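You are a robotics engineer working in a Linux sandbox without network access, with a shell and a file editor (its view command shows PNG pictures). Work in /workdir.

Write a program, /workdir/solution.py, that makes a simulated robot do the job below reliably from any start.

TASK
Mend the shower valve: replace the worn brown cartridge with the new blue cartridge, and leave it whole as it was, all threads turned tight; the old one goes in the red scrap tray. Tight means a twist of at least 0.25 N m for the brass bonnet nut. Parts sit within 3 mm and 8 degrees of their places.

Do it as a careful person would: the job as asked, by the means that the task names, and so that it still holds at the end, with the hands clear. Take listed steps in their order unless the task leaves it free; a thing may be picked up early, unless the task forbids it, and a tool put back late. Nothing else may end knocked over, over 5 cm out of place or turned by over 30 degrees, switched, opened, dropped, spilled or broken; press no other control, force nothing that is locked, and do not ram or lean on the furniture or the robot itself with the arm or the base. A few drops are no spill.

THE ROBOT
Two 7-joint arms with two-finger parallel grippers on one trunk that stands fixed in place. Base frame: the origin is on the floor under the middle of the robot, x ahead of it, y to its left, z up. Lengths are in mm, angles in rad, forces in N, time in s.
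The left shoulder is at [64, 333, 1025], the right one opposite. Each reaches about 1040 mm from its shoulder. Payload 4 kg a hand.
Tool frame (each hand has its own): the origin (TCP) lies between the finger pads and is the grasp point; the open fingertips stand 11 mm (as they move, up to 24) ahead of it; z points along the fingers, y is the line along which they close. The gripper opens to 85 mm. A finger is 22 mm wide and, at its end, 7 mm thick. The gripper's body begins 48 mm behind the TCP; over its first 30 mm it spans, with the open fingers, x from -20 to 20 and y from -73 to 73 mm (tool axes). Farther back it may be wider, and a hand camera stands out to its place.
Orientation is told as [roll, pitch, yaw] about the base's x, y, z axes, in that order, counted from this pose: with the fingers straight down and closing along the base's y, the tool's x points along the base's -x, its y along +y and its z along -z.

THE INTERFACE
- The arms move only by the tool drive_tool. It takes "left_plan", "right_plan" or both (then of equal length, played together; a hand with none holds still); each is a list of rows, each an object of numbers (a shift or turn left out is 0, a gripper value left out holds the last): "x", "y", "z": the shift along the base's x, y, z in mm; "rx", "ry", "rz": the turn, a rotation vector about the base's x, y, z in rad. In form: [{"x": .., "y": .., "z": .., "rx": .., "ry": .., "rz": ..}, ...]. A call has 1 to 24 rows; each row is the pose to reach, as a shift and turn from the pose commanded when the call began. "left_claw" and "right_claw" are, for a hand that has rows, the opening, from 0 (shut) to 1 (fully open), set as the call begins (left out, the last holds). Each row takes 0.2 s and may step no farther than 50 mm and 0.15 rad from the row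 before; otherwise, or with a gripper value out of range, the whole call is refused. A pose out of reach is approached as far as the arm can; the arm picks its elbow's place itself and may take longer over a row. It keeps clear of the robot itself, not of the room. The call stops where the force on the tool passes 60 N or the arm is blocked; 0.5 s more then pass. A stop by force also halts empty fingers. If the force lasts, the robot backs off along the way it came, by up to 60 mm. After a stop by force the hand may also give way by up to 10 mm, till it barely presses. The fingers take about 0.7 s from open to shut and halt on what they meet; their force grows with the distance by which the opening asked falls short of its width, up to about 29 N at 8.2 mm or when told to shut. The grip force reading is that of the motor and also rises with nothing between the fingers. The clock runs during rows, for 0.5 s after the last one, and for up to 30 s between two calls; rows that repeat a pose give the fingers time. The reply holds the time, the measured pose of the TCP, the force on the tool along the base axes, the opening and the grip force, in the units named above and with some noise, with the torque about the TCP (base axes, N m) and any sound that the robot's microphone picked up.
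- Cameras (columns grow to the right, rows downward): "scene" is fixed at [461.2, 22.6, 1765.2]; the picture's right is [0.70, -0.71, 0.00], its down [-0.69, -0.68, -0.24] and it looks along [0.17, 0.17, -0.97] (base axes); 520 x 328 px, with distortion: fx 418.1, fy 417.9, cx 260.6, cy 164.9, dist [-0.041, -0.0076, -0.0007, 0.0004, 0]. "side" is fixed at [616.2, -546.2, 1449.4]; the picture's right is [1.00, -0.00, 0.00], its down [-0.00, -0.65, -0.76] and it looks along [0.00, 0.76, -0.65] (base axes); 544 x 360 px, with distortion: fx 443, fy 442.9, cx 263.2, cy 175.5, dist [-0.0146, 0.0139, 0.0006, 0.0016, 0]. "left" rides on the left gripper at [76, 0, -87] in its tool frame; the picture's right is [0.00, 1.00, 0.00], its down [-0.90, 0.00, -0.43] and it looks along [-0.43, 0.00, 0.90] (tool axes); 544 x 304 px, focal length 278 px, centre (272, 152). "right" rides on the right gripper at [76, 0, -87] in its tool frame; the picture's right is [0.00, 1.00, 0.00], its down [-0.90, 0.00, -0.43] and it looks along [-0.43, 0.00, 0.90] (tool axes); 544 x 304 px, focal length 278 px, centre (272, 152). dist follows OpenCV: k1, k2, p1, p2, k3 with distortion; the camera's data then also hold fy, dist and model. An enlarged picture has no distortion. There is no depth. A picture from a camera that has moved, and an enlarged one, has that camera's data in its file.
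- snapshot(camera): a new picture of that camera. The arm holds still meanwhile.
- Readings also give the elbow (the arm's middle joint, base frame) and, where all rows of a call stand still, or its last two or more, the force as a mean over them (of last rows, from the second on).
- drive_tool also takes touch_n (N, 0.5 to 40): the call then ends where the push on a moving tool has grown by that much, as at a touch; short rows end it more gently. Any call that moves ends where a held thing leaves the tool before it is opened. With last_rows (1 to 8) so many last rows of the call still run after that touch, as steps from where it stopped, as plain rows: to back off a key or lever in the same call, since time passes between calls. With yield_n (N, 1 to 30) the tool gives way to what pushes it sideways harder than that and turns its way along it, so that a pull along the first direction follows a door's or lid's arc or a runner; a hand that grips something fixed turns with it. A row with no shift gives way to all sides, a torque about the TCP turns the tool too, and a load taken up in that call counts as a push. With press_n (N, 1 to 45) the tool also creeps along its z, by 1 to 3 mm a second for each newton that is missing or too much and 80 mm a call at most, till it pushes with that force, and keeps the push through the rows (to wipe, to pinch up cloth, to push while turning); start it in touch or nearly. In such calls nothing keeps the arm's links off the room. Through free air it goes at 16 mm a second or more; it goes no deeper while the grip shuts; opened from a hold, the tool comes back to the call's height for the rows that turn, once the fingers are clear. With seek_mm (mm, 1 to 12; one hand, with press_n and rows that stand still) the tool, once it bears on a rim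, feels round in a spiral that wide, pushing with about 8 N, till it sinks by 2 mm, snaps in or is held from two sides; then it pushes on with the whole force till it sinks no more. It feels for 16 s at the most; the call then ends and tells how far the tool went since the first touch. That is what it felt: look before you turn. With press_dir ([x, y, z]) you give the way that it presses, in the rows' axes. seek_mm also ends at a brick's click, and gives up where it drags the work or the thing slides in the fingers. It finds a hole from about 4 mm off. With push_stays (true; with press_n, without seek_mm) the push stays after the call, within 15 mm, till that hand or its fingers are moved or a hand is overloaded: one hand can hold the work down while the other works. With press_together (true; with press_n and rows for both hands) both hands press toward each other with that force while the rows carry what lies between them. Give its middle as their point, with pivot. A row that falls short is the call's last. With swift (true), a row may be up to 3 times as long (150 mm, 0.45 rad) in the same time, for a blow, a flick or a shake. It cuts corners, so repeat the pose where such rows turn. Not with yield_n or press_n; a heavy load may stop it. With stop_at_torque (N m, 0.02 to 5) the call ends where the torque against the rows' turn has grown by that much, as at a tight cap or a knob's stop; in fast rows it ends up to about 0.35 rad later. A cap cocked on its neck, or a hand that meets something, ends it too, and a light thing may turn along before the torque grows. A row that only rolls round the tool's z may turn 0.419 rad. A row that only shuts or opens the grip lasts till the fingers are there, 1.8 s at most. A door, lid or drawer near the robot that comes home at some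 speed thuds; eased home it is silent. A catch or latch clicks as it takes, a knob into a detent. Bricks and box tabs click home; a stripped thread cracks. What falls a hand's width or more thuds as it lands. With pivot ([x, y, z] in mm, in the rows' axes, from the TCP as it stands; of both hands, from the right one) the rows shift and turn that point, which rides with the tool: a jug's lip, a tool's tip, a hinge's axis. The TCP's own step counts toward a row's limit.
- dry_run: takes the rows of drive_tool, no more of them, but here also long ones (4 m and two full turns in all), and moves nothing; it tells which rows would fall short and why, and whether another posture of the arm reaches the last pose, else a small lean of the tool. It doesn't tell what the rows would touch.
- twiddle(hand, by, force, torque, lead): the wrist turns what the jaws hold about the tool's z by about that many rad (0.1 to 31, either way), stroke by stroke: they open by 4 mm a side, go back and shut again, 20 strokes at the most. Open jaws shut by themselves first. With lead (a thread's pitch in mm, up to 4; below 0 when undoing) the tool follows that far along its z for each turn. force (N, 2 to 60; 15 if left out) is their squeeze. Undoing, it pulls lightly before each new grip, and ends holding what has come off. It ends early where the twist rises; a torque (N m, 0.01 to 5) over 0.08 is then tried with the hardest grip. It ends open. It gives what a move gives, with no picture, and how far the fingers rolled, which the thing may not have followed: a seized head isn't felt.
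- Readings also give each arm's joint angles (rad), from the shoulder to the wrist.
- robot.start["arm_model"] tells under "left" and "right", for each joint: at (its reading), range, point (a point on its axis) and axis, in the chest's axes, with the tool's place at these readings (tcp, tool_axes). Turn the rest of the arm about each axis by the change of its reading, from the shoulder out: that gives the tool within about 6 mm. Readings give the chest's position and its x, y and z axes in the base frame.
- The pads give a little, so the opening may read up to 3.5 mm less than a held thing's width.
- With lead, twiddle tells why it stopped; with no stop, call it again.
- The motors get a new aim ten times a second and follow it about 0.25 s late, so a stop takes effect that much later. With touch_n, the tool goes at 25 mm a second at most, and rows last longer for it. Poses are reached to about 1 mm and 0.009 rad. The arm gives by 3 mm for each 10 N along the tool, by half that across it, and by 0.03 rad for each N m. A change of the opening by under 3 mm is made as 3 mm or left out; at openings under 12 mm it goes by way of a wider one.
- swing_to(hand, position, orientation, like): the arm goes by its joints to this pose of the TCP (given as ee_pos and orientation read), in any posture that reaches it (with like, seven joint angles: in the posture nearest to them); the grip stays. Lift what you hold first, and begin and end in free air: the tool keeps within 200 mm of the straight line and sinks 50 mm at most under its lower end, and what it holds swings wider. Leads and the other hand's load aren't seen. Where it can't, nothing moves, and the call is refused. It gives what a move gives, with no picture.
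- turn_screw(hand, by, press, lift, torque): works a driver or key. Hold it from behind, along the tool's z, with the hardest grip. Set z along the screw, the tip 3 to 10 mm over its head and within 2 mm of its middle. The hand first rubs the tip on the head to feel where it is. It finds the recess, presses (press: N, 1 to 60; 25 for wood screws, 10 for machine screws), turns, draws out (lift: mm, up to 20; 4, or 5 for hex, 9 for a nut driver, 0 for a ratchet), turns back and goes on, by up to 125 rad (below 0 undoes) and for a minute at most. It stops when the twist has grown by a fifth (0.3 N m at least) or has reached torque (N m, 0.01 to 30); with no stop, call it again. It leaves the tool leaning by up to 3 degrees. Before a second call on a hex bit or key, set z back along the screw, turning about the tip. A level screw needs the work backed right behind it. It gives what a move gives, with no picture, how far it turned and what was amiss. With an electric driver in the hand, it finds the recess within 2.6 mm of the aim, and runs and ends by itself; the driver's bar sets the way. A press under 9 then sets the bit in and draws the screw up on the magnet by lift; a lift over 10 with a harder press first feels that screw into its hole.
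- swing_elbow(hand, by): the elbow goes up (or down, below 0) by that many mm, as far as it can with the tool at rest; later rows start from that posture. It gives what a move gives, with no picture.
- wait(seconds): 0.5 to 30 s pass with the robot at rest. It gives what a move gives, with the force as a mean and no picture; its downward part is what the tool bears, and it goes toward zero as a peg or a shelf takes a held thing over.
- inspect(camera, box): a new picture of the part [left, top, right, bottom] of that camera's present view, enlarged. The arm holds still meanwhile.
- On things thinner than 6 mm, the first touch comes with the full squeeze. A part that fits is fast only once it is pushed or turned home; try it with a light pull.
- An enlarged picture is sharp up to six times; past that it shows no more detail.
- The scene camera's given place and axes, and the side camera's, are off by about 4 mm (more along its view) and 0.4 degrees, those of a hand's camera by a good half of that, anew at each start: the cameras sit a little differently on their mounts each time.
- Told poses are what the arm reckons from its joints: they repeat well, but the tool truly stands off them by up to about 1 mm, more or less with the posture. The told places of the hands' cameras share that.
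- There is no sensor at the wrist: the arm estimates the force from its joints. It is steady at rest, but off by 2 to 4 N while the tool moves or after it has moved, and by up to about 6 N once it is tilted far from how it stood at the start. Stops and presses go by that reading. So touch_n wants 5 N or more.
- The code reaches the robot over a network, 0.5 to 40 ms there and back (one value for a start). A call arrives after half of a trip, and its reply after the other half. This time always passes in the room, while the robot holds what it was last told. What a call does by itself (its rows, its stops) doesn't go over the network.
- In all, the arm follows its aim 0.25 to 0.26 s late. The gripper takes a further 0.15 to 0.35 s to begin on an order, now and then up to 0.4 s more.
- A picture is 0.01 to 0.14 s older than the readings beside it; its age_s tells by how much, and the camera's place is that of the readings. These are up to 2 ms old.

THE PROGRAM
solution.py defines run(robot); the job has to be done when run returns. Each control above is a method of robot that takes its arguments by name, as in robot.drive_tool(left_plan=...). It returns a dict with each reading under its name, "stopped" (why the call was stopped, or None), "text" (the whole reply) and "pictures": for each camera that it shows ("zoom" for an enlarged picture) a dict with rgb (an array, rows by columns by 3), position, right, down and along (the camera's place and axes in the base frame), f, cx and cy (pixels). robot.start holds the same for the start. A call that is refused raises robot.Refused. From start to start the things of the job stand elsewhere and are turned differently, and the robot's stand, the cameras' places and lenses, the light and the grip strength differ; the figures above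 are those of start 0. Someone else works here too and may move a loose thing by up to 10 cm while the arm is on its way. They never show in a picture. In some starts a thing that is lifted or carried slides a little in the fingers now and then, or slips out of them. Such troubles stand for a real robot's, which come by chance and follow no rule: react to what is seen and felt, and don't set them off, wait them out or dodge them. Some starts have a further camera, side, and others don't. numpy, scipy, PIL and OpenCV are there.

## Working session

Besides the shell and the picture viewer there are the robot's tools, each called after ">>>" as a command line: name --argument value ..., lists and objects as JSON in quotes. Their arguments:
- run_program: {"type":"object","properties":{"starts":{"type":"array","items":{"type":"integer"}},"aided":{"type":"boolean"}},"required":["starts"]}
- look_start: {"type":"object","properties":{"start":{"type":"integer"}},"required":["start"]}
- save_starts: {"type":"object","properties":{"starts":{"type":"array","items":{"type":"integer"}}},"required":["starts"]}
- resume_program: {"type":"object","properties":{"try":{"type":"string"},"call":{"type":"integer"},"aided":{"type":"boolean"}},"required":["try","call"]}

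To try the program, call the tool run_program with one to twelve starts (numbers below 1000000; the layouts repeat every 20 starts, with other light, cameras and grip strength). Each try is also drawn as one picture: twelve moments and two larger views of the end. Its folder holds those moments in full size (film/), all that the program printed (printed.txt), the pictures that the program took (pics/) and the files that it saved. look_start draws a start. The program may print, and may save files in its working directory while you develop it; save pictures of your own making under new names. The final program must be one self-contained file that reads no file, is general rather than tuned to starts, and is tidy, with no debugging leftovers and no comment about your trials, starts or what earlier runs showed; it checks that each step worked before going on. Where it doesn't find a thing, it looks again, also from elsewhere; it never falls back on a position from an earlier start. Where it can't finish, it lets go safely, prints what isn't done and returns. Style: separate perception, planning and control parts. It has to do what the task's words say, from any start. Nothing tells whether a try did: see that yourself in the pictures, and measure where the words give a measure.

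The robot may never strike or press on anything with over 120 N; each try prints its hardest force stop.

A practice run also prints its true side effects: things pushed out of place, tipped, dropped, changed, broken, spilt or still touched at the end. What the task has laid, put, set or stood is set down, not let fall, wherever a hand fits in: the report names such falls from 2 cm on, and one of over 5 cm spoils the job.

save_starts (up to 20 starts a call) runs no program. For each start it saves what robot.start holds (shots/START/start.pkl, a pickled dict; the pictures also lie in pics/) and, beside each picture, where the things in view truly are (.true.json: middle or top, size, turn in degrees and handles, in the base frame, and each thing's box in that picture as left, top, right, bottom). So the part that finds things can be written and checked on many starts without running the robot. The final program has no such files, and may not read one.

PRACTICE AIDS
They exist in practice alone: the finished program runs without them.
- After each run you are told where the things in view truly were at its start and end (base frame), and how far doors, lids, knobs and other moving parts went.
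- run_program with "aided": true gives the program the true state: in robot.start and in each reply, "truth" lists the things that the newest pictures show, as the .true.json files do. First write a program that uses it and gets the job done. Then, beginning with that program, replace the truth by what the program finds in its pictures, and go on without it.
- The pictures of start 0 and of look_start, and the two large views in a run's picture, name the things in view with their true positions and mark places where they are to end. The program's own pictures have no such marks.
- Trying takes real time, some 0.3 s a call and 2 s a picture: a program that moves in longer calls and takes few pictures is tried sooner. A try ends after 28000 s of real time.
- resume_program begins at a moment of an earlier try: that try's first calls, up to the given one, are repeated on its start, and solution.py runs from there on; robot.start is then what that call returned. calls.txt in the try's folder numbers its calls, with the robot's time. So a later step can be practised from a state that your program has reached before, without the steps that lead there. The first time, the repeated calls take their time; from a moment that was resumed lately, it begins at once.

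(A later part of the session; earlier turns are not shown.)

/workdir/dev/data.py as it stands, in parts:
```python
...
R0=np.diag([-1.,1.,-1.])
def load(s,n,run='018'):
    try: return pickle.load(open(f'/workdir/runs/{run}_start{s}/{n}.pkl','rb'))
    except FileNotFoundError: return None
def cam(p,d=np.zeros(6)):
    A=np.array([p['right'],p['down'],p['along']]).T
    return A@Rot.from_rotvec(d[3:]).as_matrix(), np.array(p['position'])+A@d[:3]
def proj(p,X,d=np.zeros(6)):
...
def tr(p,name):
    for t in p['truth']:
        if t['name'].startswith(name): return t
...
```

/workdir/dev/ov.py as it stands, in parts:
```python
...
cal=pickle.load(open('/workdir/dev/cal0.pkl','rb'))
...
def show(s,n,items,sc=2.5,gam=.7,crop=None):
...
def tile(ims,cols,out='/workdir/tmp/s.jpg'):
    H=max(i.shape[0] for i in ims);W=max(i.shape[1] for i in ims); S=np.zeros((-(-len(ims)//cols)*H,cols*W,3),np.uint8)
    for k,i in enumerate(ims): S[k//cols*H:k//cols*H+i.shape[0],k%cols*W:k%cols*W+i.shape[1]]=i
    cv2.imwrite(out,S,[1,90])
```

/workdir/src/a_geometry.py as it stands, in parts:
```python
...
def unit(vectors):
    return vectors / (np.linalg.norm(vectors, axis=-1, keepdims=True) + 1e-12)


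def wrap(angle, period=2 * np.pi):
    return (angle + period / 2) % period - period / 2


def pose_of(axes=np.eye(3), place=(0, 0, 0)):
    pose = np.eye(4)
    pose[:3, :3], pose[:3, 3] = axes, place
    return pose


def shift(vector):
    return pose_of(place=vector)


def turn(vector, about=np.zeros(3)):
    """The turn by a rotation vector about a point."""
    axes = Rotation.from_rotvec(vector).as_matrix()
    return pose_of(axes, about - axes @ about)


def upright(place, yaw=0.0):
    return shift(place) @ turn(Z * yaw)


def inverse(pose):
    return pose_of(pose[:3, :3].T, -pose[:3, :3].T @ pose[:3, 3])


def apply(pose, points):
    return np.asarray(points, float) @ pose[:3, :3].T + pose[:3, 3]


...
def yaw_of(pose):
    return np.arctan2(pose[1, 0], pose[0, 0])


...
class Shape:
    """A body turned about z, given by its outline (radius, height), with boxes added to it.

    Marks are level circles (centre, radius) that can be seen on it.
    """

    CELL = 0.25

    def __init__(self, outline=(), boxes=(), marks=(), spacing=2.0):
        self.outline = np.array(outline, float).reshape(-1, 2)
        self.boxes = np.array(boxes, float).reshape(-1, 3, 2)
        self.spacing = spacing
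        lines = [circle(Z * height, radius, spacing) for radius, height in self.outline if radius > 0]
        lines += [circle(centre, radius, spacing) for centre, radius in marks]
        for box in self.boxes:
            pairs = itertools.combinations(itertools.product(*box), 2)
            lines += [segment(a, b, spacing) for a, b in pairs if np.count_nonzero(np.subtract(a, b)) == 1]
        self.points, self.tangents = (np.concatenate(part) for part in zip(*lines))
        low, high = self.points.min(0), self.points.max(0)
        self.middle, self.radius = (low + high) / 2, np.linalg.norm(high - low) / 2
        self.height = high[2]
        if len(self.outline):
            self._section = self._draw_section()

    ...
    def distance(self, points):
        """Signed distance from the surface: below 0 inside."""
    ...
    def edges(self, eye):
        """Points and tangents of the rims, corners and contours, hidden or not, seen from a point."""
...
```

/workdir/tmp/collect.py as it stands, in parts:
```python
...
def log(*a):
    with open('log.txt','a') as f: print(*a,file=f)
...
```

View /workdir/tmp/s.jpg

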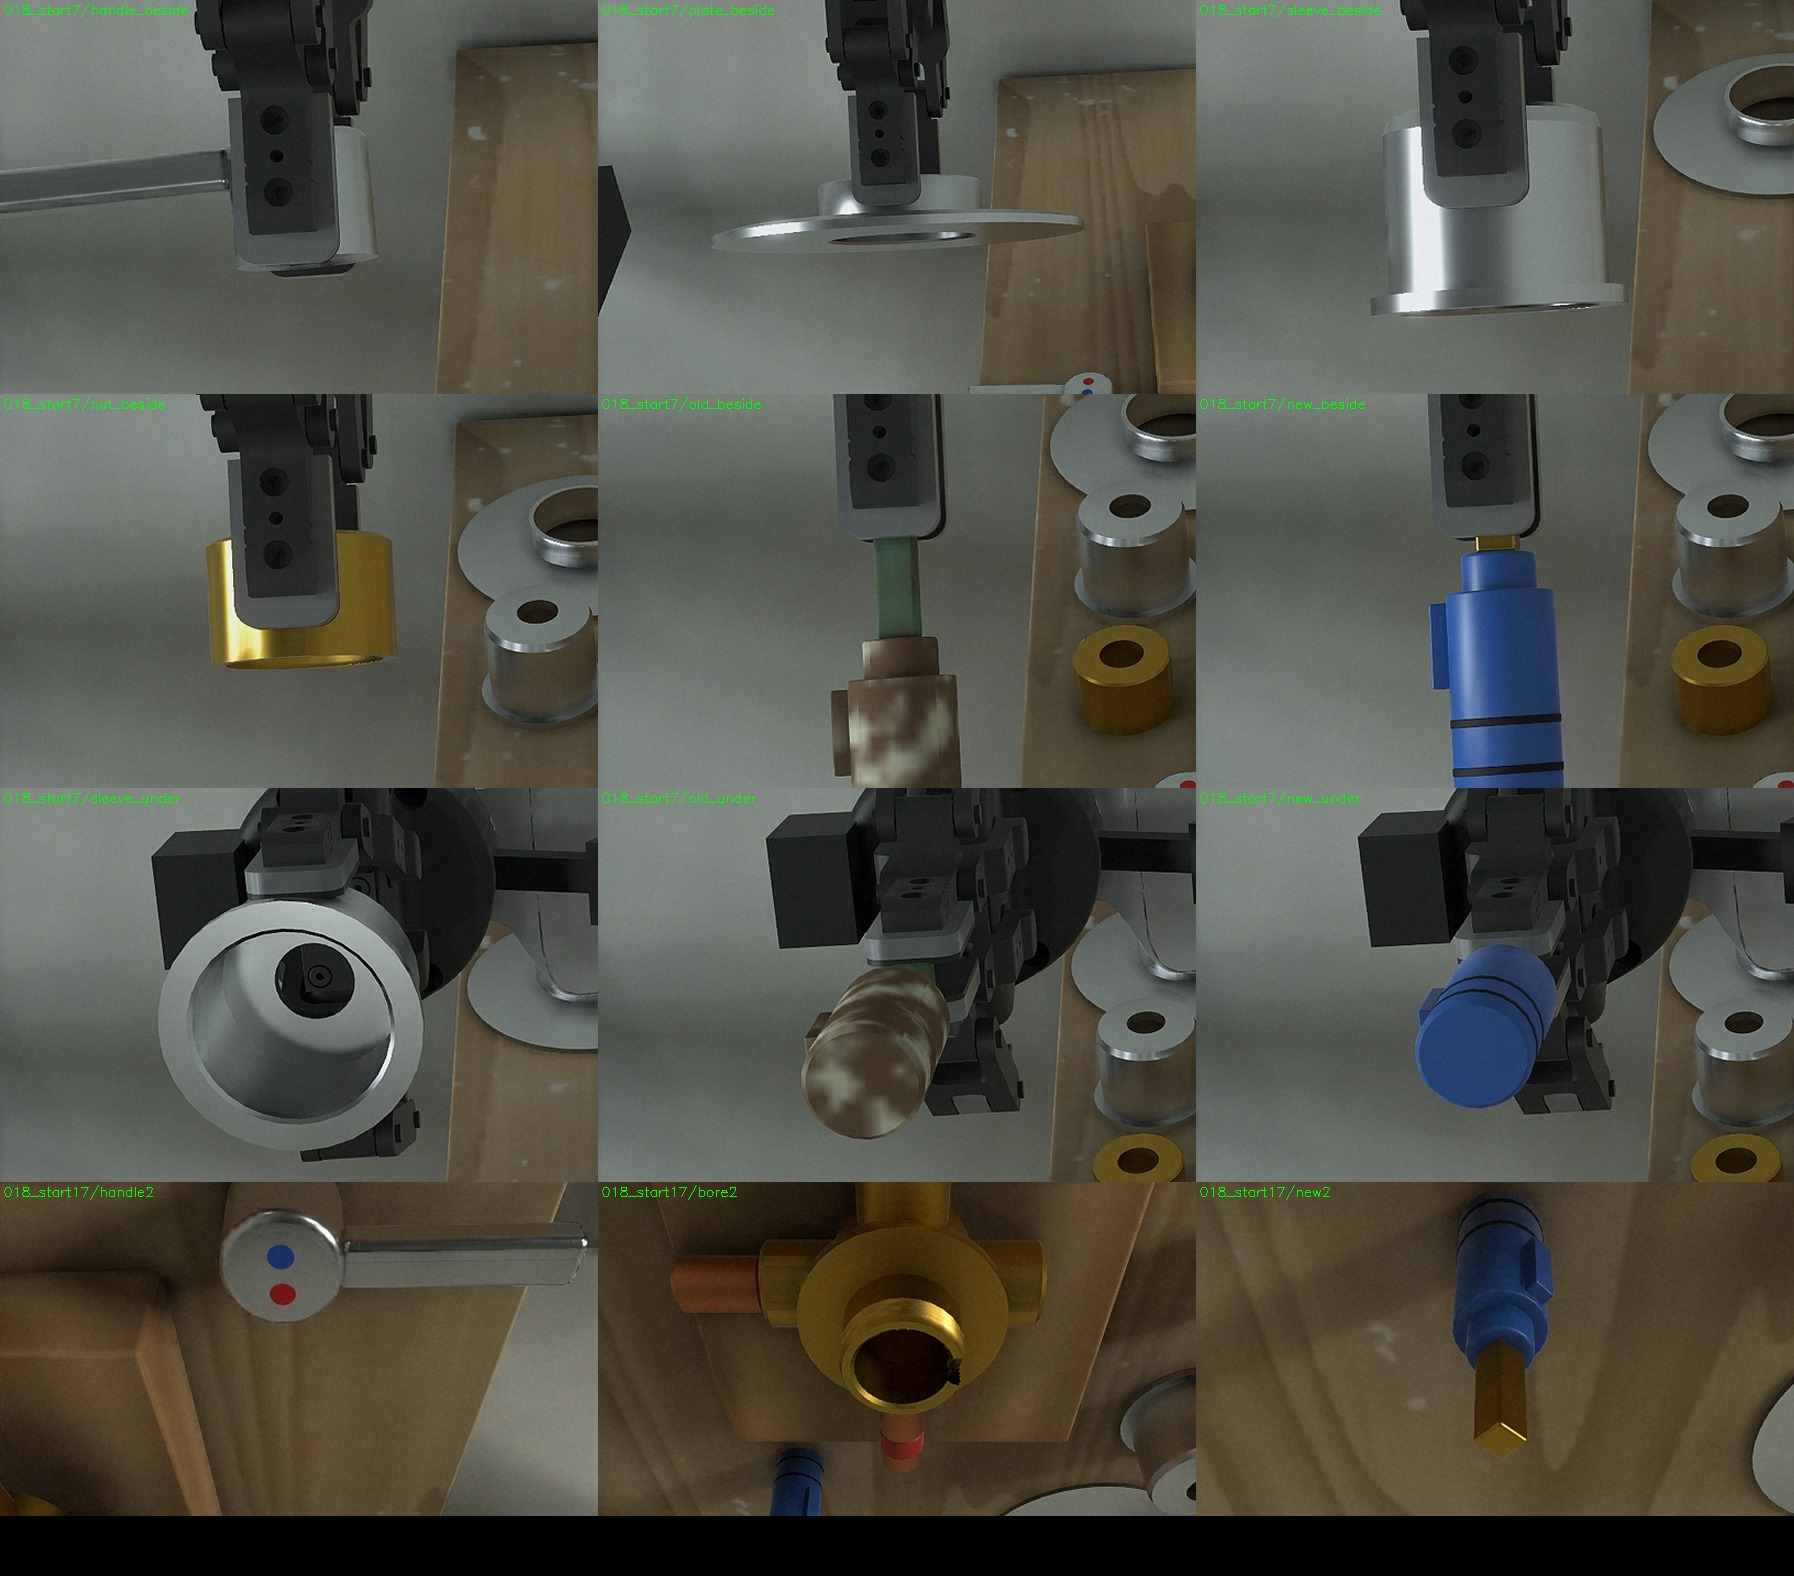

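```bash
cd /workdir && cat > src/c_perception.py <<'E'
from a_geometry import *  # dev
# ======================================================================================
# Perception: pictures, and fitting the edges of a shape to them
# ======================================================================================

RAY_STEPS = np.r_[np.arange(1.0, 16), np.arange(16, 130, 2.5)]


class View:
    """A picture, its camera, and the screens (shape, pose) that may hide things in it."""

    def __init__(self, picture, mount_error=np.eye(4), screens=()):
        axes = np.column_stack([picture[key] for key in ("right", "down", "along")])
        self.told = pose_of(Rotation.from_matrix(axes).as_matrix(), picture["position"])
        self.pose = self.told @ mount_error
        self.focus, self.centre = picture["f"], np.array([picture["cx"], picture["cy"]])
        self.screens = list(screens)
        rgb = np.asarray(picture["rgb"], np.float32)
        self.size = np.array(rgb.shape[1::-1])
        self.tone = np.log(rgb + 0.2 * rgb.mean())
        self._fields = {}

    @property
    def eye(self):
        return self.pose[:3, 3]

    def project(self, points, pose=None):
        local = apply(inverse(self.pose if pose is None else pose), points)
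        return self.centre + self.focus * local[..., :2] / np.maximum(local[..., 2:], 1.0)

    def holds(self, pixels, border=2):
        return np.all((pixels >= border) & (pixels < self.size - 1 - border), -1)

    def scale_at(self, point):
        """Pixels per mm."""
        return self.focus / max((point - self.eye) @ self.pose[:3, 2], 30.0)

    def hidden(self, points, screens):
        rays = points[:, None] + unit(self.eye - points)[:, None] * RAY_STEPS[:, None]
        hidden = np.zeros(len(points), bool)
        for shape, pose in screens:
            hidden |= shape.distance(apply(inverse(pose), rays)).min(1) < -0.4
        return hidden

    def outline(self, shape, pose):
        """The visible edge points of a shape, in its own frame, with their normals in the picture."""
        points, tangents = shape.edges(apply(inverse(pose), self.eye))
        pixels = self.project(apply(pose, points))
        along = self.project(apply(pose, points + 0.1 * tangents)) - pixels
        seen = self.holds(pixels) & ~self.hidden(apply(pose, points), [(shape, pose)] + self.screens)
        return points[seen], unit(along[seen])[:, ::-1] * [1, -1]

    def field(self, blur):
        """For each pixel, how clear an edge is there, as a vector at twice its normal's angle."""
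        blur = round(2 ** (round(2 * np.log2(max(blur, 0.7))) / 2), 2)
        if blur not in self._fields:
            tone = cv2.GaussianBlur(self.tone, (0, 0), max(0.5 * blur, 0.6))
            gx, gy = cv2.Sobel(tone, -1, 1, 0), cv2.Sobel(tone, -1, 0, 1)
            tensor = np.dstack([term.sum(2) for term in (gx * gx - gy * gy, 2 * gx * gy, gx * gx + gy * gy)])
            tensor = cv2.GaussianBlur(tensor, (0, 0), 0.7 * blur)
            self._fields[blur] = tensor[..., :2] / (tensor[..., 2:] + 4 * np.median(tensor[..., 2]))
        return self._fields[blur]

    def agreement(self, pixels, normals, blur):
        """From -1 to 1: how well the picture shows edges with these normals at these pixels."""
        columns, rows = np.moveaxis(np.clip(np.round(pixels), 0, self.size - 1).astype(int), -1, 0)
        doubled = np.stack([normals[:, 0] ** 2 - normals[:, 1] ** 2, 2 * normals[:, 0] * normals[:, 1]], -1)
        return (self.field(blur)[rows, columns] * doubled).sum(-1) * self.holds(pixels)

    def nearest_edges(self, pixels, normals, reach):
        """The edge that best suits each pixel within reach along its normal, and how clear it is."""
        step = max(reach / 10, 0.4)
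        offsets = np.arange(-12, 13) * step
        tone = cv2.GaussianBlur(self.tone, (0, 0), max(step, 0.7))
        lines = pixels[:, None] + offsets[:, None] * normals[:, None]
        aside = (normals[:, ::-1] * [1, -1])[:, None] * max(2 * step, 1.5)
        profile = sum(cv2.remap(tone, (lines + side * aside).astype(np.float32), None, cv2.INTER_LINEAR,
                                borderMode=cv2.BORDER_REPLICATE) for side in (-1, 0, 1))
        slope = np.linalg.norm(profile[:, 2:] - profile[:, :-2], axis=2)
        before, here, after = slope[:, :-2], slope[:, 1:-1], slope[:, 2:]
        clarity = here ** 2 / (here ** 2 + 4 * np.median(here) ** 2 + 1e-9)
        merit = clarity * np.exp(-2 * (offsets[2:-2] / reach) ** 2) * ((here >= before) & (here > after))
        best = np.arange(len(pixels)), merit.argmax(1)
        between = 0.5 * (before - after)[best] / np.minimum((before - 2 * here + after)[best], -1e-9)
        found = offsets[2:-2][best[1]] + step * np.clip(between, -0.5, 0.5)
        return pixels + found[:, None] * normals, clarity[best] * (merit[best] > 0)


def motion(amounts, about=np.zeros(3)):
    """A shift (three amounts) and a turn about a point (three more)."""
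    return shift(amounts[:3]) @ turn(amounts[3:], about)


def match_edges(view, shape, pose, reach):
    """Pairs the shape's edges with the picture's. Gives a function of the shape's and the camera's
    pose that tells the misses in mm, and the pairs' weights."""
    points, normals = view.outline(shape, pose)
    if len(points) < 8:
        return (lambda *poses: np.zeros(0)), np.zeros(0)
    scale = view.scale_at(apply(pose, shape.middle))
    targets, weights = view.nearest_edges(view.project(apply(pose, points)), normals, max(reach * scale, 1.5))

    def misses(shape_pose, camera_pose=None):
        return ((view.project(apply(shape_pose, points), camera_pose) - targets) * normals).sum(1) / scale
    return misses, weights


def robust_solve(misses, weights, amounts, spread):
    """Gauss-Newton with Cauchy weights. The amounts are in units of their expected size."""
    for _ in range(3):
        miss = misses(amounts)
        slopes = np.stack([misses(amounts + 1e-3 * axis) - miss for axis in np.eye(len(amounts))], 1) / 1e-3
        weighted = slopes.T * weights / (spread ** 2 + miss ** 2) / 8
        amounts = amounts - np.linalg.solve(weighted @ slopes + np.eye(len(amounts)), weighted @ miss + amounts)
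    return amounts


def refine(views, shape, pose, freedom, reaches=(3, 2, 1.2, 0.8, 0.6)):
    """The pose that best fits the pictures. Each row of freedom is a motion that it may make."""
    freedom, middle = np.asarray(freedom, float), apply(pose, shape.middle)
    amounts = np.zeros(len(freedom))

    def moved(by):
        return motion(by @ freedom, middle) @ pose

    for reach in reaches:
        parts, weights = zip(*(match_edges(view, shape, moved(amounts), reach) for view in views))
        amounts = robust_solve(lambda by: np.concatenate([part(moved(by)) for part in parts]),
                               np.concatenate(weights), amounts, reach / 3)
    return moved(amounts)


def rate(views, shape, pose, shifts=np.zeros((1, 3)), blur=0.4):
    """The mean agreement of the shape's visible edges with the pictures, for each of the shifts."""
    total, count = np.zeros(len(shifts)), 0
    for view in views:
        points, normals = view.outline(shape, pose)
        pixels = view.project(apply(pose, points) + shifts[:, None])
        total += view.agreement(pixels, normals, blur * view.scale_at(apply(pose, shape.middle))).sum(1)
        count += len(points)
    return total / max(count, 0.2 * len(shape.points))
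E
cat > dev/dims.py <<'E'
from ov import *
from c_perception import *
def hand(w):
    tip=24.3-13.3*(w/85)**2; h=w/2; B=[]
    for s in (1,-1):
        for x,y0,y1,z0,z1 in [(12,h-.5,h+10,tip-8,tip+1),(12,h-.5,h+17,tip-38,tip-8),(19,h,h+34,tip-62,tip-34),(20,0,54+h/2,-105,-48)]:
            B.append([-x,x,*sorted((s*y0,s*y1)),z0,z1])
    return Shape(boxes=B,spacing=10)
def tool(p):
    r=p['reading']; return pose_of(Rot.from_euler('xyz',r['left_orientation']).as_matrix()@R0,r['left_ee_pos'])
def view(s,n,screens=()):
    p=load(s,n); return View(p,motion(cal[s]),[(hand(p['reading']['left_grip_width']),tool(p))]+list(screens))
MODELS=dict(
 handle=(dict(r=16,rt=14.8,zt=28.8,w=6,z0=17,z1=26,L=75,dy=5.2,dr=3.2,dz=30.2),lambda d:Shape([(0,0),(d['r'],0),(d['r'],d['zt']),(d['rt'],30),(0,30)],[(15,d['L'],-d['w'],d['w'],d['z0'],d['z1'])],[((0,d['dy'],d['dz']),d['dr']),((0,-d['dy'],d['dz']),d['dr'])])),
 plate=(dict(r=63,t=2.5,rc=28,zc=7,h=20,ri=25),lambda d:Shape([(d['ri'],0),(d['r'],0),(d['r'],d['t']),(d['rc'],d['zc']),(d['rc'],d['h']),(d['ri'],d['h'])])),
 sleeve=(dict(rf=28,t=4,r=24,zt=43.5,rt=21.5,rh=9.5,zh=43),lambda d:Shape([(21.7,0),(d['rf'],0),(d['rf'],d['t']),(d['r'],d['t']),(d['r'],d['zt']),(d['rt'],46),(d['rh'],46),(d['rh'],d['zh']),(21.7,d['zh'])])),
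 nut=(dict(r=20.5,zt=27,rt=19.5,rh=9.2,zh=24),lambda d:Shape([(17,0),(d['r'],0),(d['r'],d['zt']),(d['rt'],28),(d['rh'],28),(d['rh'],d['zh']),(17,d['zh'])])),
 new=(dict(r=12,zb=48,rn=8,zn=56,s=4.5,k=15.5,kw=3,k0=26,k1=45,o1=7,o2=18),lambda d:Shape([(0,0),(d['r'],0),(d['r'],d['zb']),(d['rn'],d['zb']),(d['rn'],d['zn']),(0,d['zn'])],[(-d['s'],d['s'],-d['s'],d['s'],d['zn'],86),(11.5,d['k'],-d['kw'],d['kw'],d['k0'],d['k1'])],[((0,0,d[o]+e),d['r']) for o in('o1','o2') for e in(-.8,.8)],spacing=1.5)),
 bore=(dict(rf=30,zf=0,rn=15.5,zn=22,ri=12.7),lambda d:Shape([(0,-20),(d['rf'],-20),(d['rf'],d['zf']),(d['rn'],d['zf']),(d['rn'],d['zn']),(d['ri'],d['zn']),(d['ri'],-15),(0,-15)])),
)
NAME=dict(handle='lever',plate='round',sleeve='chrome',nut='brass',new='new blue',old='worn')
def true_pose(p,k):
    t=tr(p,NAME[k]); a=np.radians(t['yaw']-90); off=dict(handle=29.5,new=1.7,old=1.7).get(k,0)
    return upright([t['centre'][0]-off*np.cos(a),t['centre'][1]-off*np.sin(a),t['foot_top_z'][0]],a)
F4=np.diag([2,2,1.5,0,0,.05])[[0,1,2,5]]
def cases(k):
    out=[]
    for s in (0,4,7,15,17,18):
        if k=='nut' and s not in(7,17): continue
        if k in('sleeve','bore') and s==0: continue
        if k=='new' and s in(0,15): continue
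        p=load(s,k+'0'); T=true_pose(p,k) if k!='bore' else upright([*tr(load(s,'whole0'),'chrome')['centre'][:2],810])
        out.append((s,[view(s,f'{k}{i}') for i in range(4)],shift([-.5,0,1])@T))
    return out
if __name__=='__main__':
    ims=[]
    for k in sys.argv[1:]:
        d,make=MODELS[k]; sh=make(d)
        for s,vs,T in cases(k):
            T2=refine(vs,sh,T,F4); print(k,s,np.round(T2[:3,3]-T[:3,3],2),round(np.degrees(wrap(yaw_of(T2)-yaw_of(T))),1),np.round([rate([v],sh,T2)[0] for v in vs],2))
            if s==17: ims+=[show(s,f'{k}{i}',[(sh,T2)],sc=1.8,crop=.62) for i in (0,2,3)]
    tile(ims,3)
E
cd dev && time python3 dims.py handle plate sleeve
```

```text
handle 0 [-0.14  0.53 -1.21] -0.5 [0.85 0.79 0.7  0.67]
handle 4 [-1.13  0.17 -1.33] -0.7 [0.74 0.68 0.64 0.68]
handle 7 [ 0.58  0.71 -1.45] -0.9 [0.84 0.8  0.75 0.69]
handle 15 [ 1.2   1.39 -1.38] 0.3 [0.75 0.66 0.63 0.56]
handle 17 [0.13 0.38 0.64] -0.1 [0.52 0.69 0.57 0.6 ]
handle 18 [ 1.59  0.24 -1.36] 0.4 [0.85 0.76 0.73 0.81]
plate 0 [0.54 0.3  0.34] -1.0 [0.49 0.53 0.62 0.56]
plate 4 [ 0.33 -0.04 -0.4 ] -1.9 [0.38 0.47 0.59 0.52]
plate 7 [0.92 0.11 0.86] 1.5 [0.56 0.78 0.81 0.49]
plate 15 [ 0.78 -0.56  1.02] 0.1 [0.39 0.61 0.71 0.4 ]
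plate 17 [-0.07  0.22  0.46] 3.8 [0.59 0.68 0.68 0.62]
plate 18 [ 0.41 -0.26  1.03] -0.0 [0.5  0.55 0.64 0.52]
sleeve 4 [-0.13  0.28 -0.55] -0.0 [0.36 0.47 0.4  0.41]
sleeve 7 [ 0.55  0.34 -0.46] -0.0 [0.57 0.56 0.43 0.54]
sleeve 15 [ 0.31  0.58 -0.8 ] -0.0 [0.42 0.49 0.35 0.38]
sleeve 17 [-0.03 -0.19 -0.02] 1.1 [0.5  0.57 0.43 0.45]
sleeve 18 [ 0.84  0.1  -0.43] -0.0 [0.51 0.62 0.61 0.55]
real	0m7.621s
user	0m7.484s
sys	0m0.248s
```

View /workdir/tmp/s.jpg

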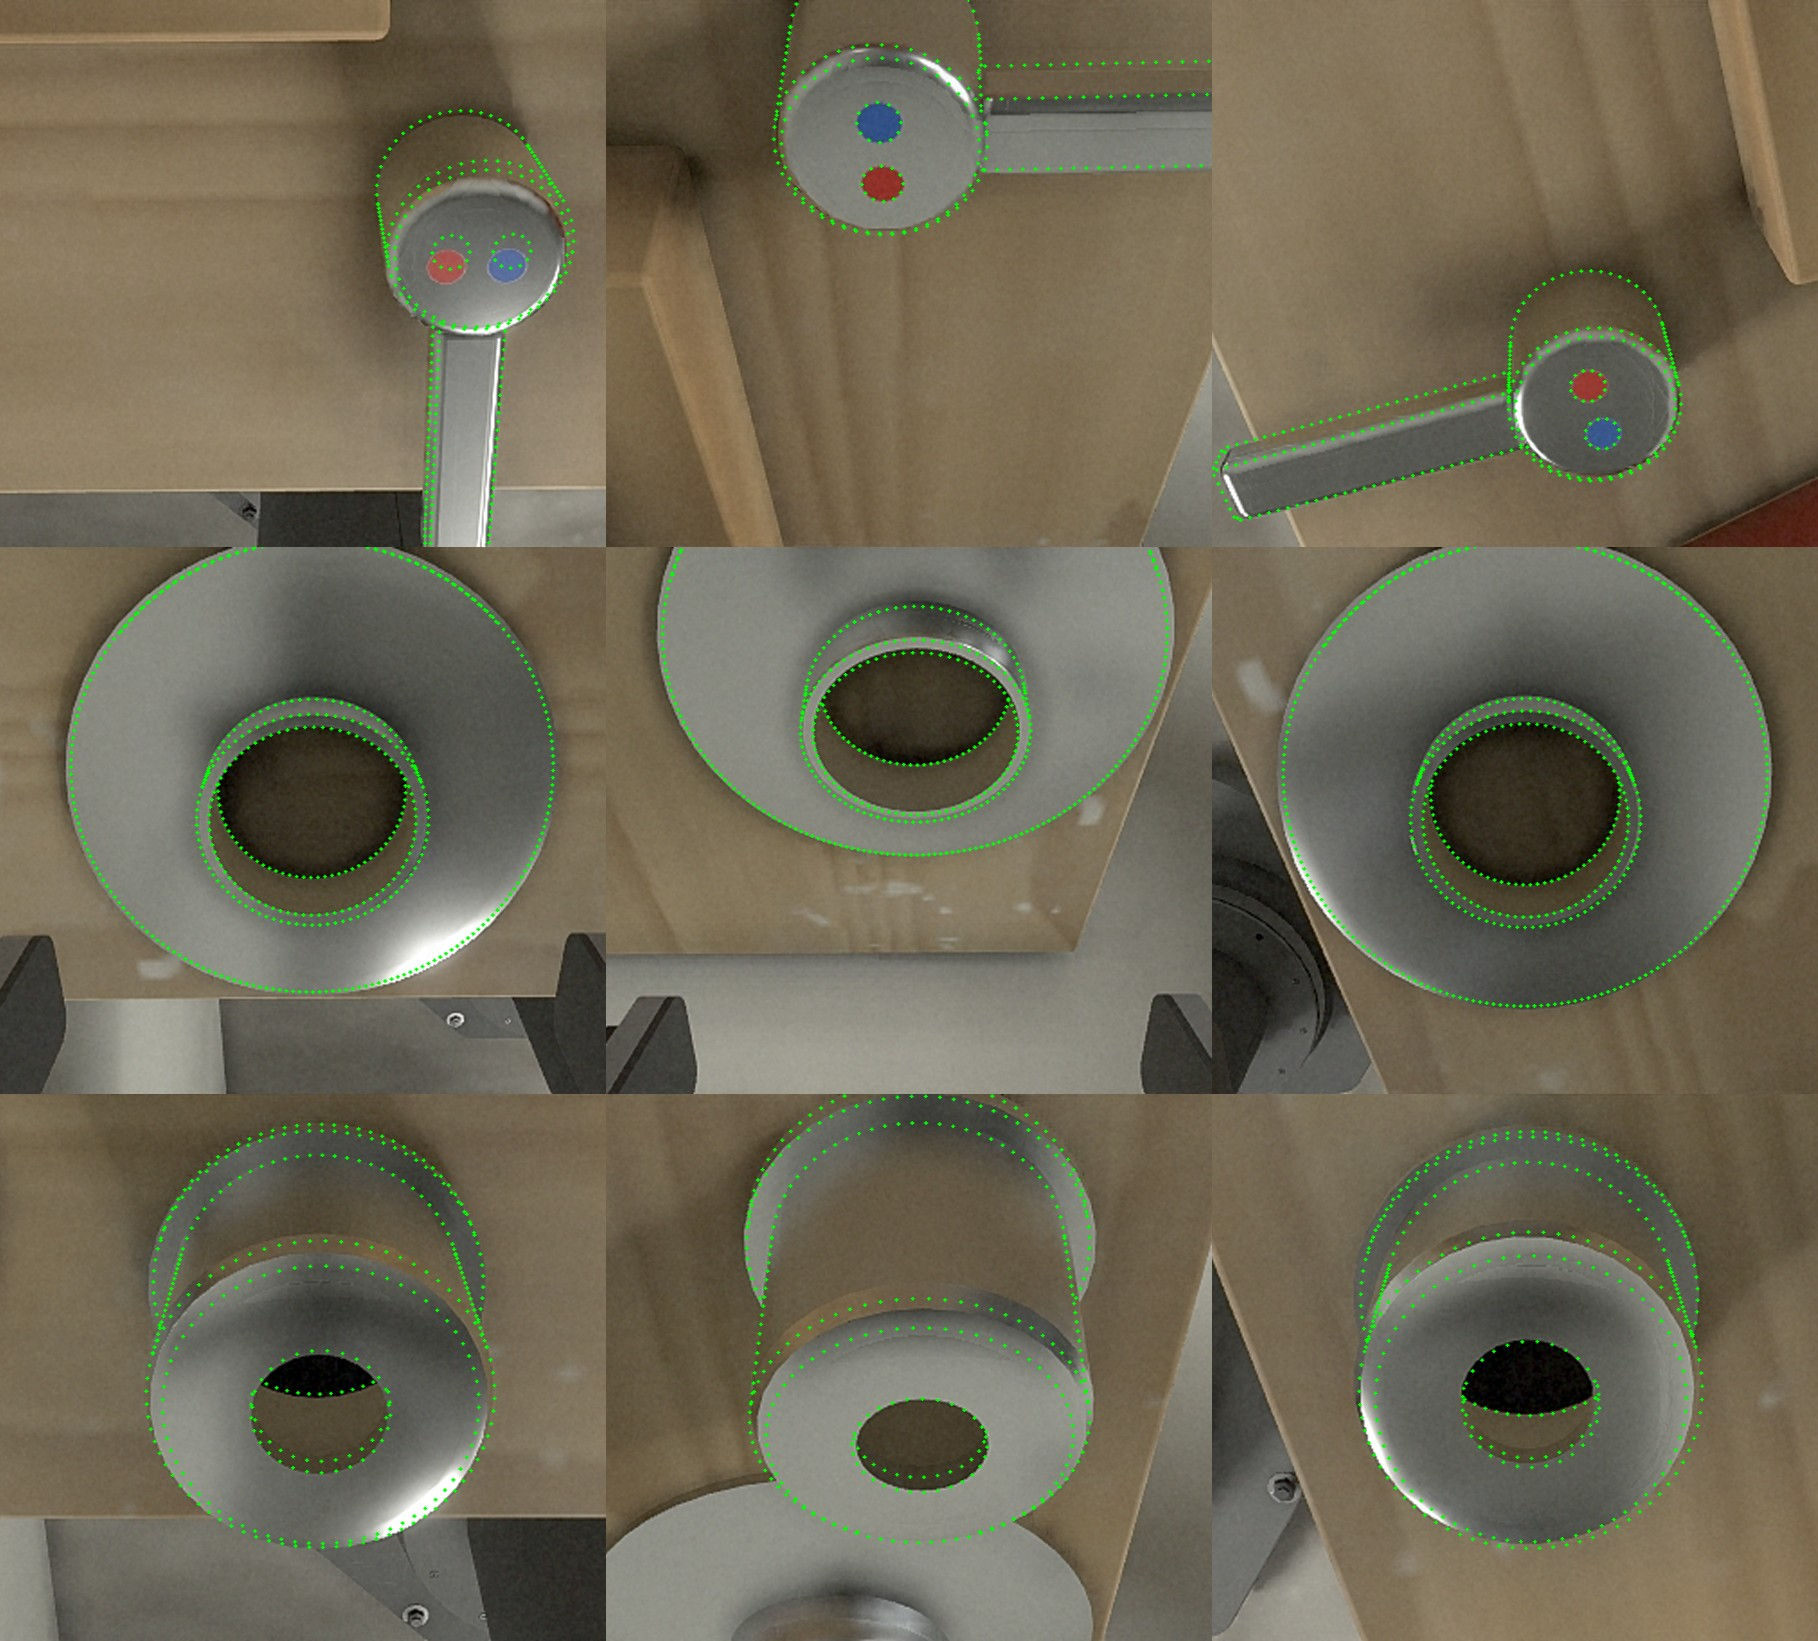

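```bash
cd /workdir/dev && cat > hough.py <<'E'
from dims import *
import matplotlib
E
python3 -c "import matplotlib" 2>&1; cat > hough.py <<'E'
from dims import *
def hough(k,sh,cs,rr,zr,st=.2):
    r,z=np.meshgrid(np.arange(*rr,st),np.arange(zr[1],zr[0],-st)); acc=np.zeros(r.shape); cnt=np.zeros(r.shape)
    ang=np.linspace(0,2*np.pi,48,endpoint=False); out=np.stack([np.cos(ang),np.sin(ang),0*ang],-1); tg=np.cross(Z,out)
    # visibility on a coarser raster
    rc,zc=r[::8,::8],z[::8,::8]
    for s,vs,T in cs:
        for v in vs:
            P=apply(T,r[...,None,None]*out+z[...,None,None]*Z); Pc=P[::8,::8].reshape(-1,3)
            rays=Pc[:,None]+unit(v.eye-Pc)[:,None]*np.r_[4:30:1.5,30:120:3.][:,None]
            vis=(sh.distance(apply(inverse(T),rays)).min(1)>-.9)&~v.hidden(Pc,v.screens); vis=vis.reshape(*rc.shape,-1).repeat(8,0).repeat(8,1)[:r.shape[0],:r.shape[1]]
            uv=v.project(P); t=unit(v.project(P+.1*tg@T[:3,:3].T)-uv); n=t[...,::-1]*[1,-1]; vis&=v.holds(uv)
            tone=cv2.GaussianBlur(v.tone,(0,0),.7); f=lambda u:cv2.remap(tone,u.reshape(r.shape[0],-1,2).astype(np.float32),None,cv2.INTER_LINEAR).reshape(*u.shape[:-1],3)
            g=np.linalg.norm(f(uv+.5*n)-f(uv-.5*n),axis=-1); g=g/(g+6*np.median(g))
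            acc+=(g*vis).sum(-1); cnt+=vis.sum(-1)
    H=acc/(cnt+100); Hs=cv2.GaussianBlur(H,(0,0),.8)
    pk=(Hs==cv2.dilate(Hs,np.ones((7,7))))&(Hs>.24)&(abs(sh.distance(np.stack([-r,0*r,z],-1)))<2.5)
    print(k,[(round(a,1),round(b,1),round(c,2)) for a,b,c in zip(r[pk].tolist(),z[pk].tolist(),Hs[pk].tolist())])
    im=cv2.applyColorMap(np.clip((H-.1)*480,0,255).astype(np.uint8),cv2.COLORMAP_INFERNO); im=cv2.resize(im,None,fx=2,fy=2)
    pts=np.round((sh.outline-[rr[0],zr[1]])*[1,-1]/st*2).astype(np.int32); cv2.polylines(im,[pts],True,(0,255,0),1); return im
RANGE=dict(handle=((8,22),(-4,36)),plate=((20,68),(-4,25)),sleeve=((5,33),(-4,51)),nut=((5,25),(-4,33)),new=((4,17),(-3,60)),bore=((8,35),(-12,27)))
if __name__=='__main__':
    ims=[]
    for k in sys.argv[1:]:
        d,make=MODELS[k]; sh=make(d); cs=[(s,vs[1:] if (k,s)==('handle',17) else vs,T) for s,vs,T in cases(k)]
        cs=[(s,vs,refine(vs,sh,T,np.diag([2,2,.01,0,0,.05])[[0,1,2,5]])) for s,vs,T in cs]
        ims.append(hough(k,sh,cs,*RANGE[k]))
    H=max(i.shape[0] for i in ims); cv2.imwrite('../tmp/s.jpg',np.hstack([np.vstack([i,np.zeros((H-i.shape[0],i.shape[1],3),np.uint8)]) for i in ims]))
E
time python3 hough.py handle plate sleeve nut new bore
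```

```text
Traceback (most recent call last):
  File "<string>", line 1, in <module>
    import matplotlib
ModuleNotFoundError: No module named 'matplotlib'
handle [(14.2, 29.4, 0.47), (15.4, 27.4, 0.51), (16.2, -0.4, 0.34)]
plate [(25.2, 19.2, 0.6), (28.0, 19.0, 0.43), (27.0, 15.4, 0.43), (29.8, 11.8, 0.35), (29.6, 10.4, 0.35), (31.2, 7.8, 0.29), (65.2, 1.4, 0.51), (25.2, 0.2, 0.62)]
sleeve [(9.2, 45.2, 0.5), (23.6, 43.6, 0.37), (8.4, 41.4, 0.3), (11.6, 41.2, 0.3), (23.2, 41.2, 0.28), (25.0, 40.8, 0.3), (19.8, 3.4, 0.33), (28.8, 2.4, 0.34), (20.8, 1.2, 0.31)]
nut [(19.8, 28.0, 0.35), (9.4, 27.8, 0.51), (20.8, 26.4, 0.39), (8.8, 25.6, 0.37), (7.4, 22.6, 0.27), (15.2, 3.8, 0.31), (16.2, 1.6, 0.32), (21.0, 0.4, 0.26)]
new [(5.8, 59.4, 0.29), (8.0, 56.2, 0.27), (4.0, 55.2, 0.27), (8.8, 53.2, 0.25), (8.8, 49.2, 0.25), (12.0, 47.2, 0.32), (12.4, 18.0, 0.36), (12.4, 7.0, 0.36)]
bore [(14.6, 16.8, 0.28), (12.6, 16.6, 0.41), (16.0, 14.8, 0.27), (15.8, 9.0, 0.34), (12.2, 8.2, 0.25), (16.2, 2.4, 0.25), (16.2, 0.2, 0.25), (29.0, -0.6, 0.24)]
real	1m31.489s
user	1m27.047s
sys	0m5.505s
```

View /workdir/tmp/s.jpg

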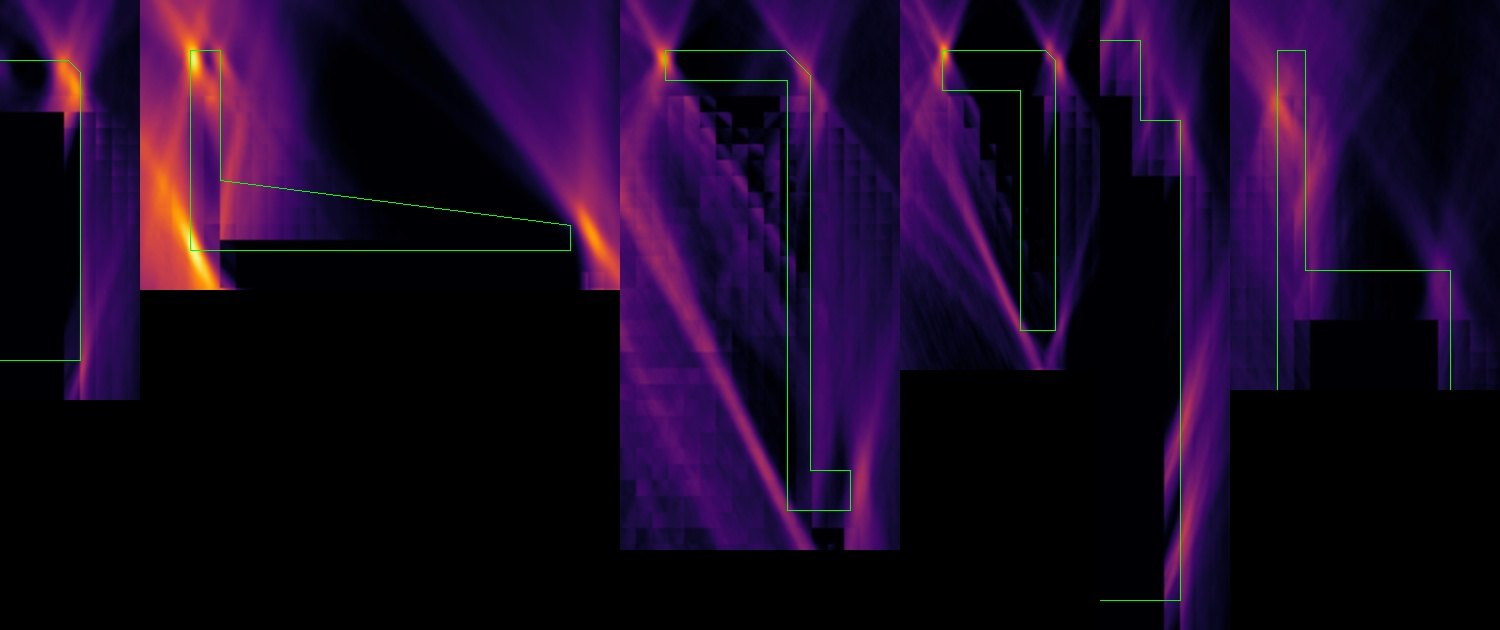

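```bash
cd /workdir && python3 - <<'E'
s=open('src/a_geometry.py').read()
s=s.replace('''    """A body turned about z, given by its outline (radius, height), with boxes added to it.

    Marks are level circles (centre, radius) that can be seen on it.
    """''','''    """A body turned about z, with boxes (ranges of x, y and z) added to it.

    Each corner of the outline is a radius, a height, and whether it shows as an edge. Marks are
    level circles (centre, radius) that can be seen on the body.
    """''')
s=s.replace('''        self.outline = np.array(outline, float).reshape(-1, 2)
''','''        self.outline = np.array(outline, float).reshape(-1, 3)[:, :2]
''')
s=s.replace("for radius, height in self.outline if radius > 0]","for radius, height, sharp in outline if sharp]")
open('src/a_geometry.py','w').write(s)
s=open('dev/dims.py').read()
a=s.index('MODELS=dict('); b=s.index('NAME=dict')
s=s[:a]+'''MODELS=dict(
 handle=(dict(r=16,rt=14.2,r2=15.6,zt=28.2,w=6,z0=17,z1=26,L=75,dy=5.2,dr=3.2,dz=30.4),lambda d:Shape([(0,0,0),(d['r'],0,1),(d['r2'],d['zt'],1),(d['rt'],30,1),(0,30,0)],[(15,d['L'],-d['w'],d['w'],d['z0'],d['z1'])],[((0,d['dy'],d['dz']),d['dr']),((0,-d['dy'],d['dz']),d['dr'])])),
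 plate=(dict(r=65,t=2.2,rc=28,h=20,ri=25.2),lambda d:Shape([(d['ri'],0,1),(d['r'],0,1),(d['r'],d['t'],1),(d['rc'],7,0),(d['rc'],d['h'],1),(d['ri'],d['h'],1)])),
 sleeve=(dict(rf=28.6,t=4,r=24.6,z2=42,zt=44.4,rt=23.4,rh=9.2,zh=42.5),lambda d:Shape([(22,0,1),(d['rf'],0,1),(d['rf'],d['t'],1),(d['r'],d['t'],0),(d['r'],d['z2'],1),(d['rt'],d['zt'],1),(20,46,0),(d['rh'],46,1),(d['rh'],d['zh'],1),(22,d['zh'],0)])),
 nut=(dict(r=20.8,zt=27,rt=19.8,rh=9.3,zh=25.5),lambda d:Shape([(17,0,1),(d['r'],0,1),(d['r'],d['zt'],1),(d['rt'],28,1),(d['rh'],28,1),(d['rh'],d['zh'],1),(17,d['zh'],0)])),
 new=(dict(r=12,zb=48,rn=8,zn=56.5,s=4.5,k=15.5,kw=3,k0=26,k1=45,o1=7.6,o2=18.6,ro=12.3,e=.8),lambda d:Shape([(0,0,0),(d['r'],0,1),(d['r'],d['zb'],1),(d['rn'],d['zb'],0),(d['rn'],d['zn'],1),(0,d['zn'],0)],[(-d['s'],d['s'],-d['s'],d['s'],d['zn'],86),(11.5,d['k'],-d['kw'],d['kw'],d['k0'],d['k1'])],[((0,0,d[o]+e),d['ro']) for o in('o1','o2') for e in(-d['e'],d['e'])],spacing=1.5)),
 bore=(dict(rf=29,zf=0,rn=16,z2=15.6,rt=14.8,zn=17.4,ri=12.6),lambda d:Shape([(0,-20,0),(d['rf'],-20,0),(d['rf'],d['zf'],1),(d['rn'],d['zf'],0),(d['rn'],d['z2'],1),(d['rt'],d['zn'],1),(d['ri'],d['zn'],1),(d['ri'],-15,0),(0,-15,0)])),
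)
'''+s[b:]
s=s.replace("shift([-.5,0,1])@T","shift([-.3,0,.2])@T").replace("for i in range(4)],","for i in range(4) if (k,s,i)!=('handle',17,0)],")
open('dev/dims.py','w').write(s)
E
cd dev && cat > opt.py <<'E'
from dims import *
def score(sh,cs):
    t=n=0
    for s,vs,Ts in cs:
        for v,T in zip(vs,Ts):
            m,w=match_edges(v,sh,T,.7); t+=(w*np.exp(-m(T)**2/(2*.25**2))).sum(); n+=len(w)
    return t/n
for k in sys.argv[1:]:
    d,make=MODELS[k]; d=dict(d); cs0=cases(k)[-4:]
    for sweep in range(2):
        sh=make(d); cs=[]
        for s,vs,T in cs0:
            T=refine(vs,sh,T,F4); cs.append((s,vs,[refine([v],sh,T,np.diag([.3,.3,.1,0,0,0])[:3],(.8,.6)) for v in vs]))
        print(k,'z',np.round([c[2][0][2,3] for c in cs],1),round(score(sh,cs),3))
        for p in d:
            steps=np.array([-1.2,-.6,-.25,0,.25,.6,1.2] if sweep==0 else [-.4,-.2,-.1,0,.1,.2,.4])
            sc=[score(make({**d,p:d[p]+e}),cs) for e in steps]; d[p]=round(float(d[p]+steps[np.argmax(sc)]),2)
        print(d)
E
(OMP_NUM_THREADS=1 python3 opt.py handle plate nut > o1.txt &  OMP_NUM_THREADS=1 python3 opt.py sleeve new bore > o2.txt; wait); cat o1.txt o2.txt
```

```text
handle z [739.7 739.9 740.6 739.9] 0.429
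{'r': 16.0, 'rt': 13.95, 'r2': 15.6, 'zt': 27.95, 'w': 6.25, 'z0': 18.2, 'z1': 26.0, 'L': 73.8, 'dy': 5.2, 'dr': 3.2, 'dz': 30.15}
handle z [739.9 739.9 740.6 739.7] 0.468
{'r': 16.1, 'rt': 13.85, 'r2': 15.6, 'zt': 27.85, 'w': 6.35, 'z0': 18.6, 'z1': 25.8, 'L': 73.8, 'dy': 5.2, 'dr': 3.1, 'dz': 30.05}
plate z [740.1 739.9 740.6 740.3] 0.589
{'r': 65.0, 't': 2.45, 'rc': 28.0, 'h': 19.75, 'ri': 25.45}
plate z [739.9 739.9 740.6 740.4] 0.638
{'r': 65.0, 't': 2.55, 'rc': 28.0, 'h': 19.55, 'ri': 25.35}
nut z [740.2 740.9] 0.599
{'r': 20.8, 'zt': 27.0, 'rt': 19.8, 'rh': 9.3, 'zh': 24.3}
nut z [740.2 741. ] 0.623
{'r': 20.8, 'zt': 26.9, 'rt': 19.8, 'rh': 9.3, 'zh': 24.3}
sleeve z [739.6 739.5 740.5 740.2] 0.536
{'rf': 28.85, 't': 4.25, 'r': 24.6, 'z2': 40.8, 'zt': 44.65, 'rt': 23.4, 'rh': 9.2, 'zh': 41.3}
sleeve z [739.5 739.4 740.6 739.9] 0.622
{'rf': 28.95, 't': 4.25, 'r': 24.7, 'z2': 41.0, 'zt': 44.75, 'rt': 23.4, 'rh': 9.3, 'zh': 41.3}
new z [740.  739.1 740.8 738.7] 0.368
{'r': 12.25, 'zb': 47.75, 'rn': 8.6, 'zn': 57.7, 's': 4.25, 'k': 15.5, 'kw': 3.0, 'k0': 26.0, 'k1': 46.2, 'o1': 7.6, 'o2': 18.6, 'ro': 12.3, 'e': 0.8}
new z [739.8 739.1 740.5 738.5] 0.417
{'r': 12.15, 'zb': 47.85, 'rn': 8.6, 'zn': 57.7, 's': 4.15, 'k': 15.6, 'kw': 3.0, 'k0': 25.9, 'k1': 46.2, 'o1': 7.6, 'o2': 18.6, 'ro': 12.3, 'e': 0.9}
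bore z [809.2 809.  809.8 809.7] 0.45
{'rf': 29.0, 'zf': 0.25, 'rn': 16.6, 'z2': 16.8, 'rt': 15.05, 'zn': 17.15, 'ri': 12.6}
bore z [809.2 809.  809.7 809.8] 0.506
{'rf': 29.0, 'zf': 0.25, 'rn': 16.5, 'z2': 16.9, 'rt': 14.95, 'zn': 17.15, 'ri': 12.6}
```

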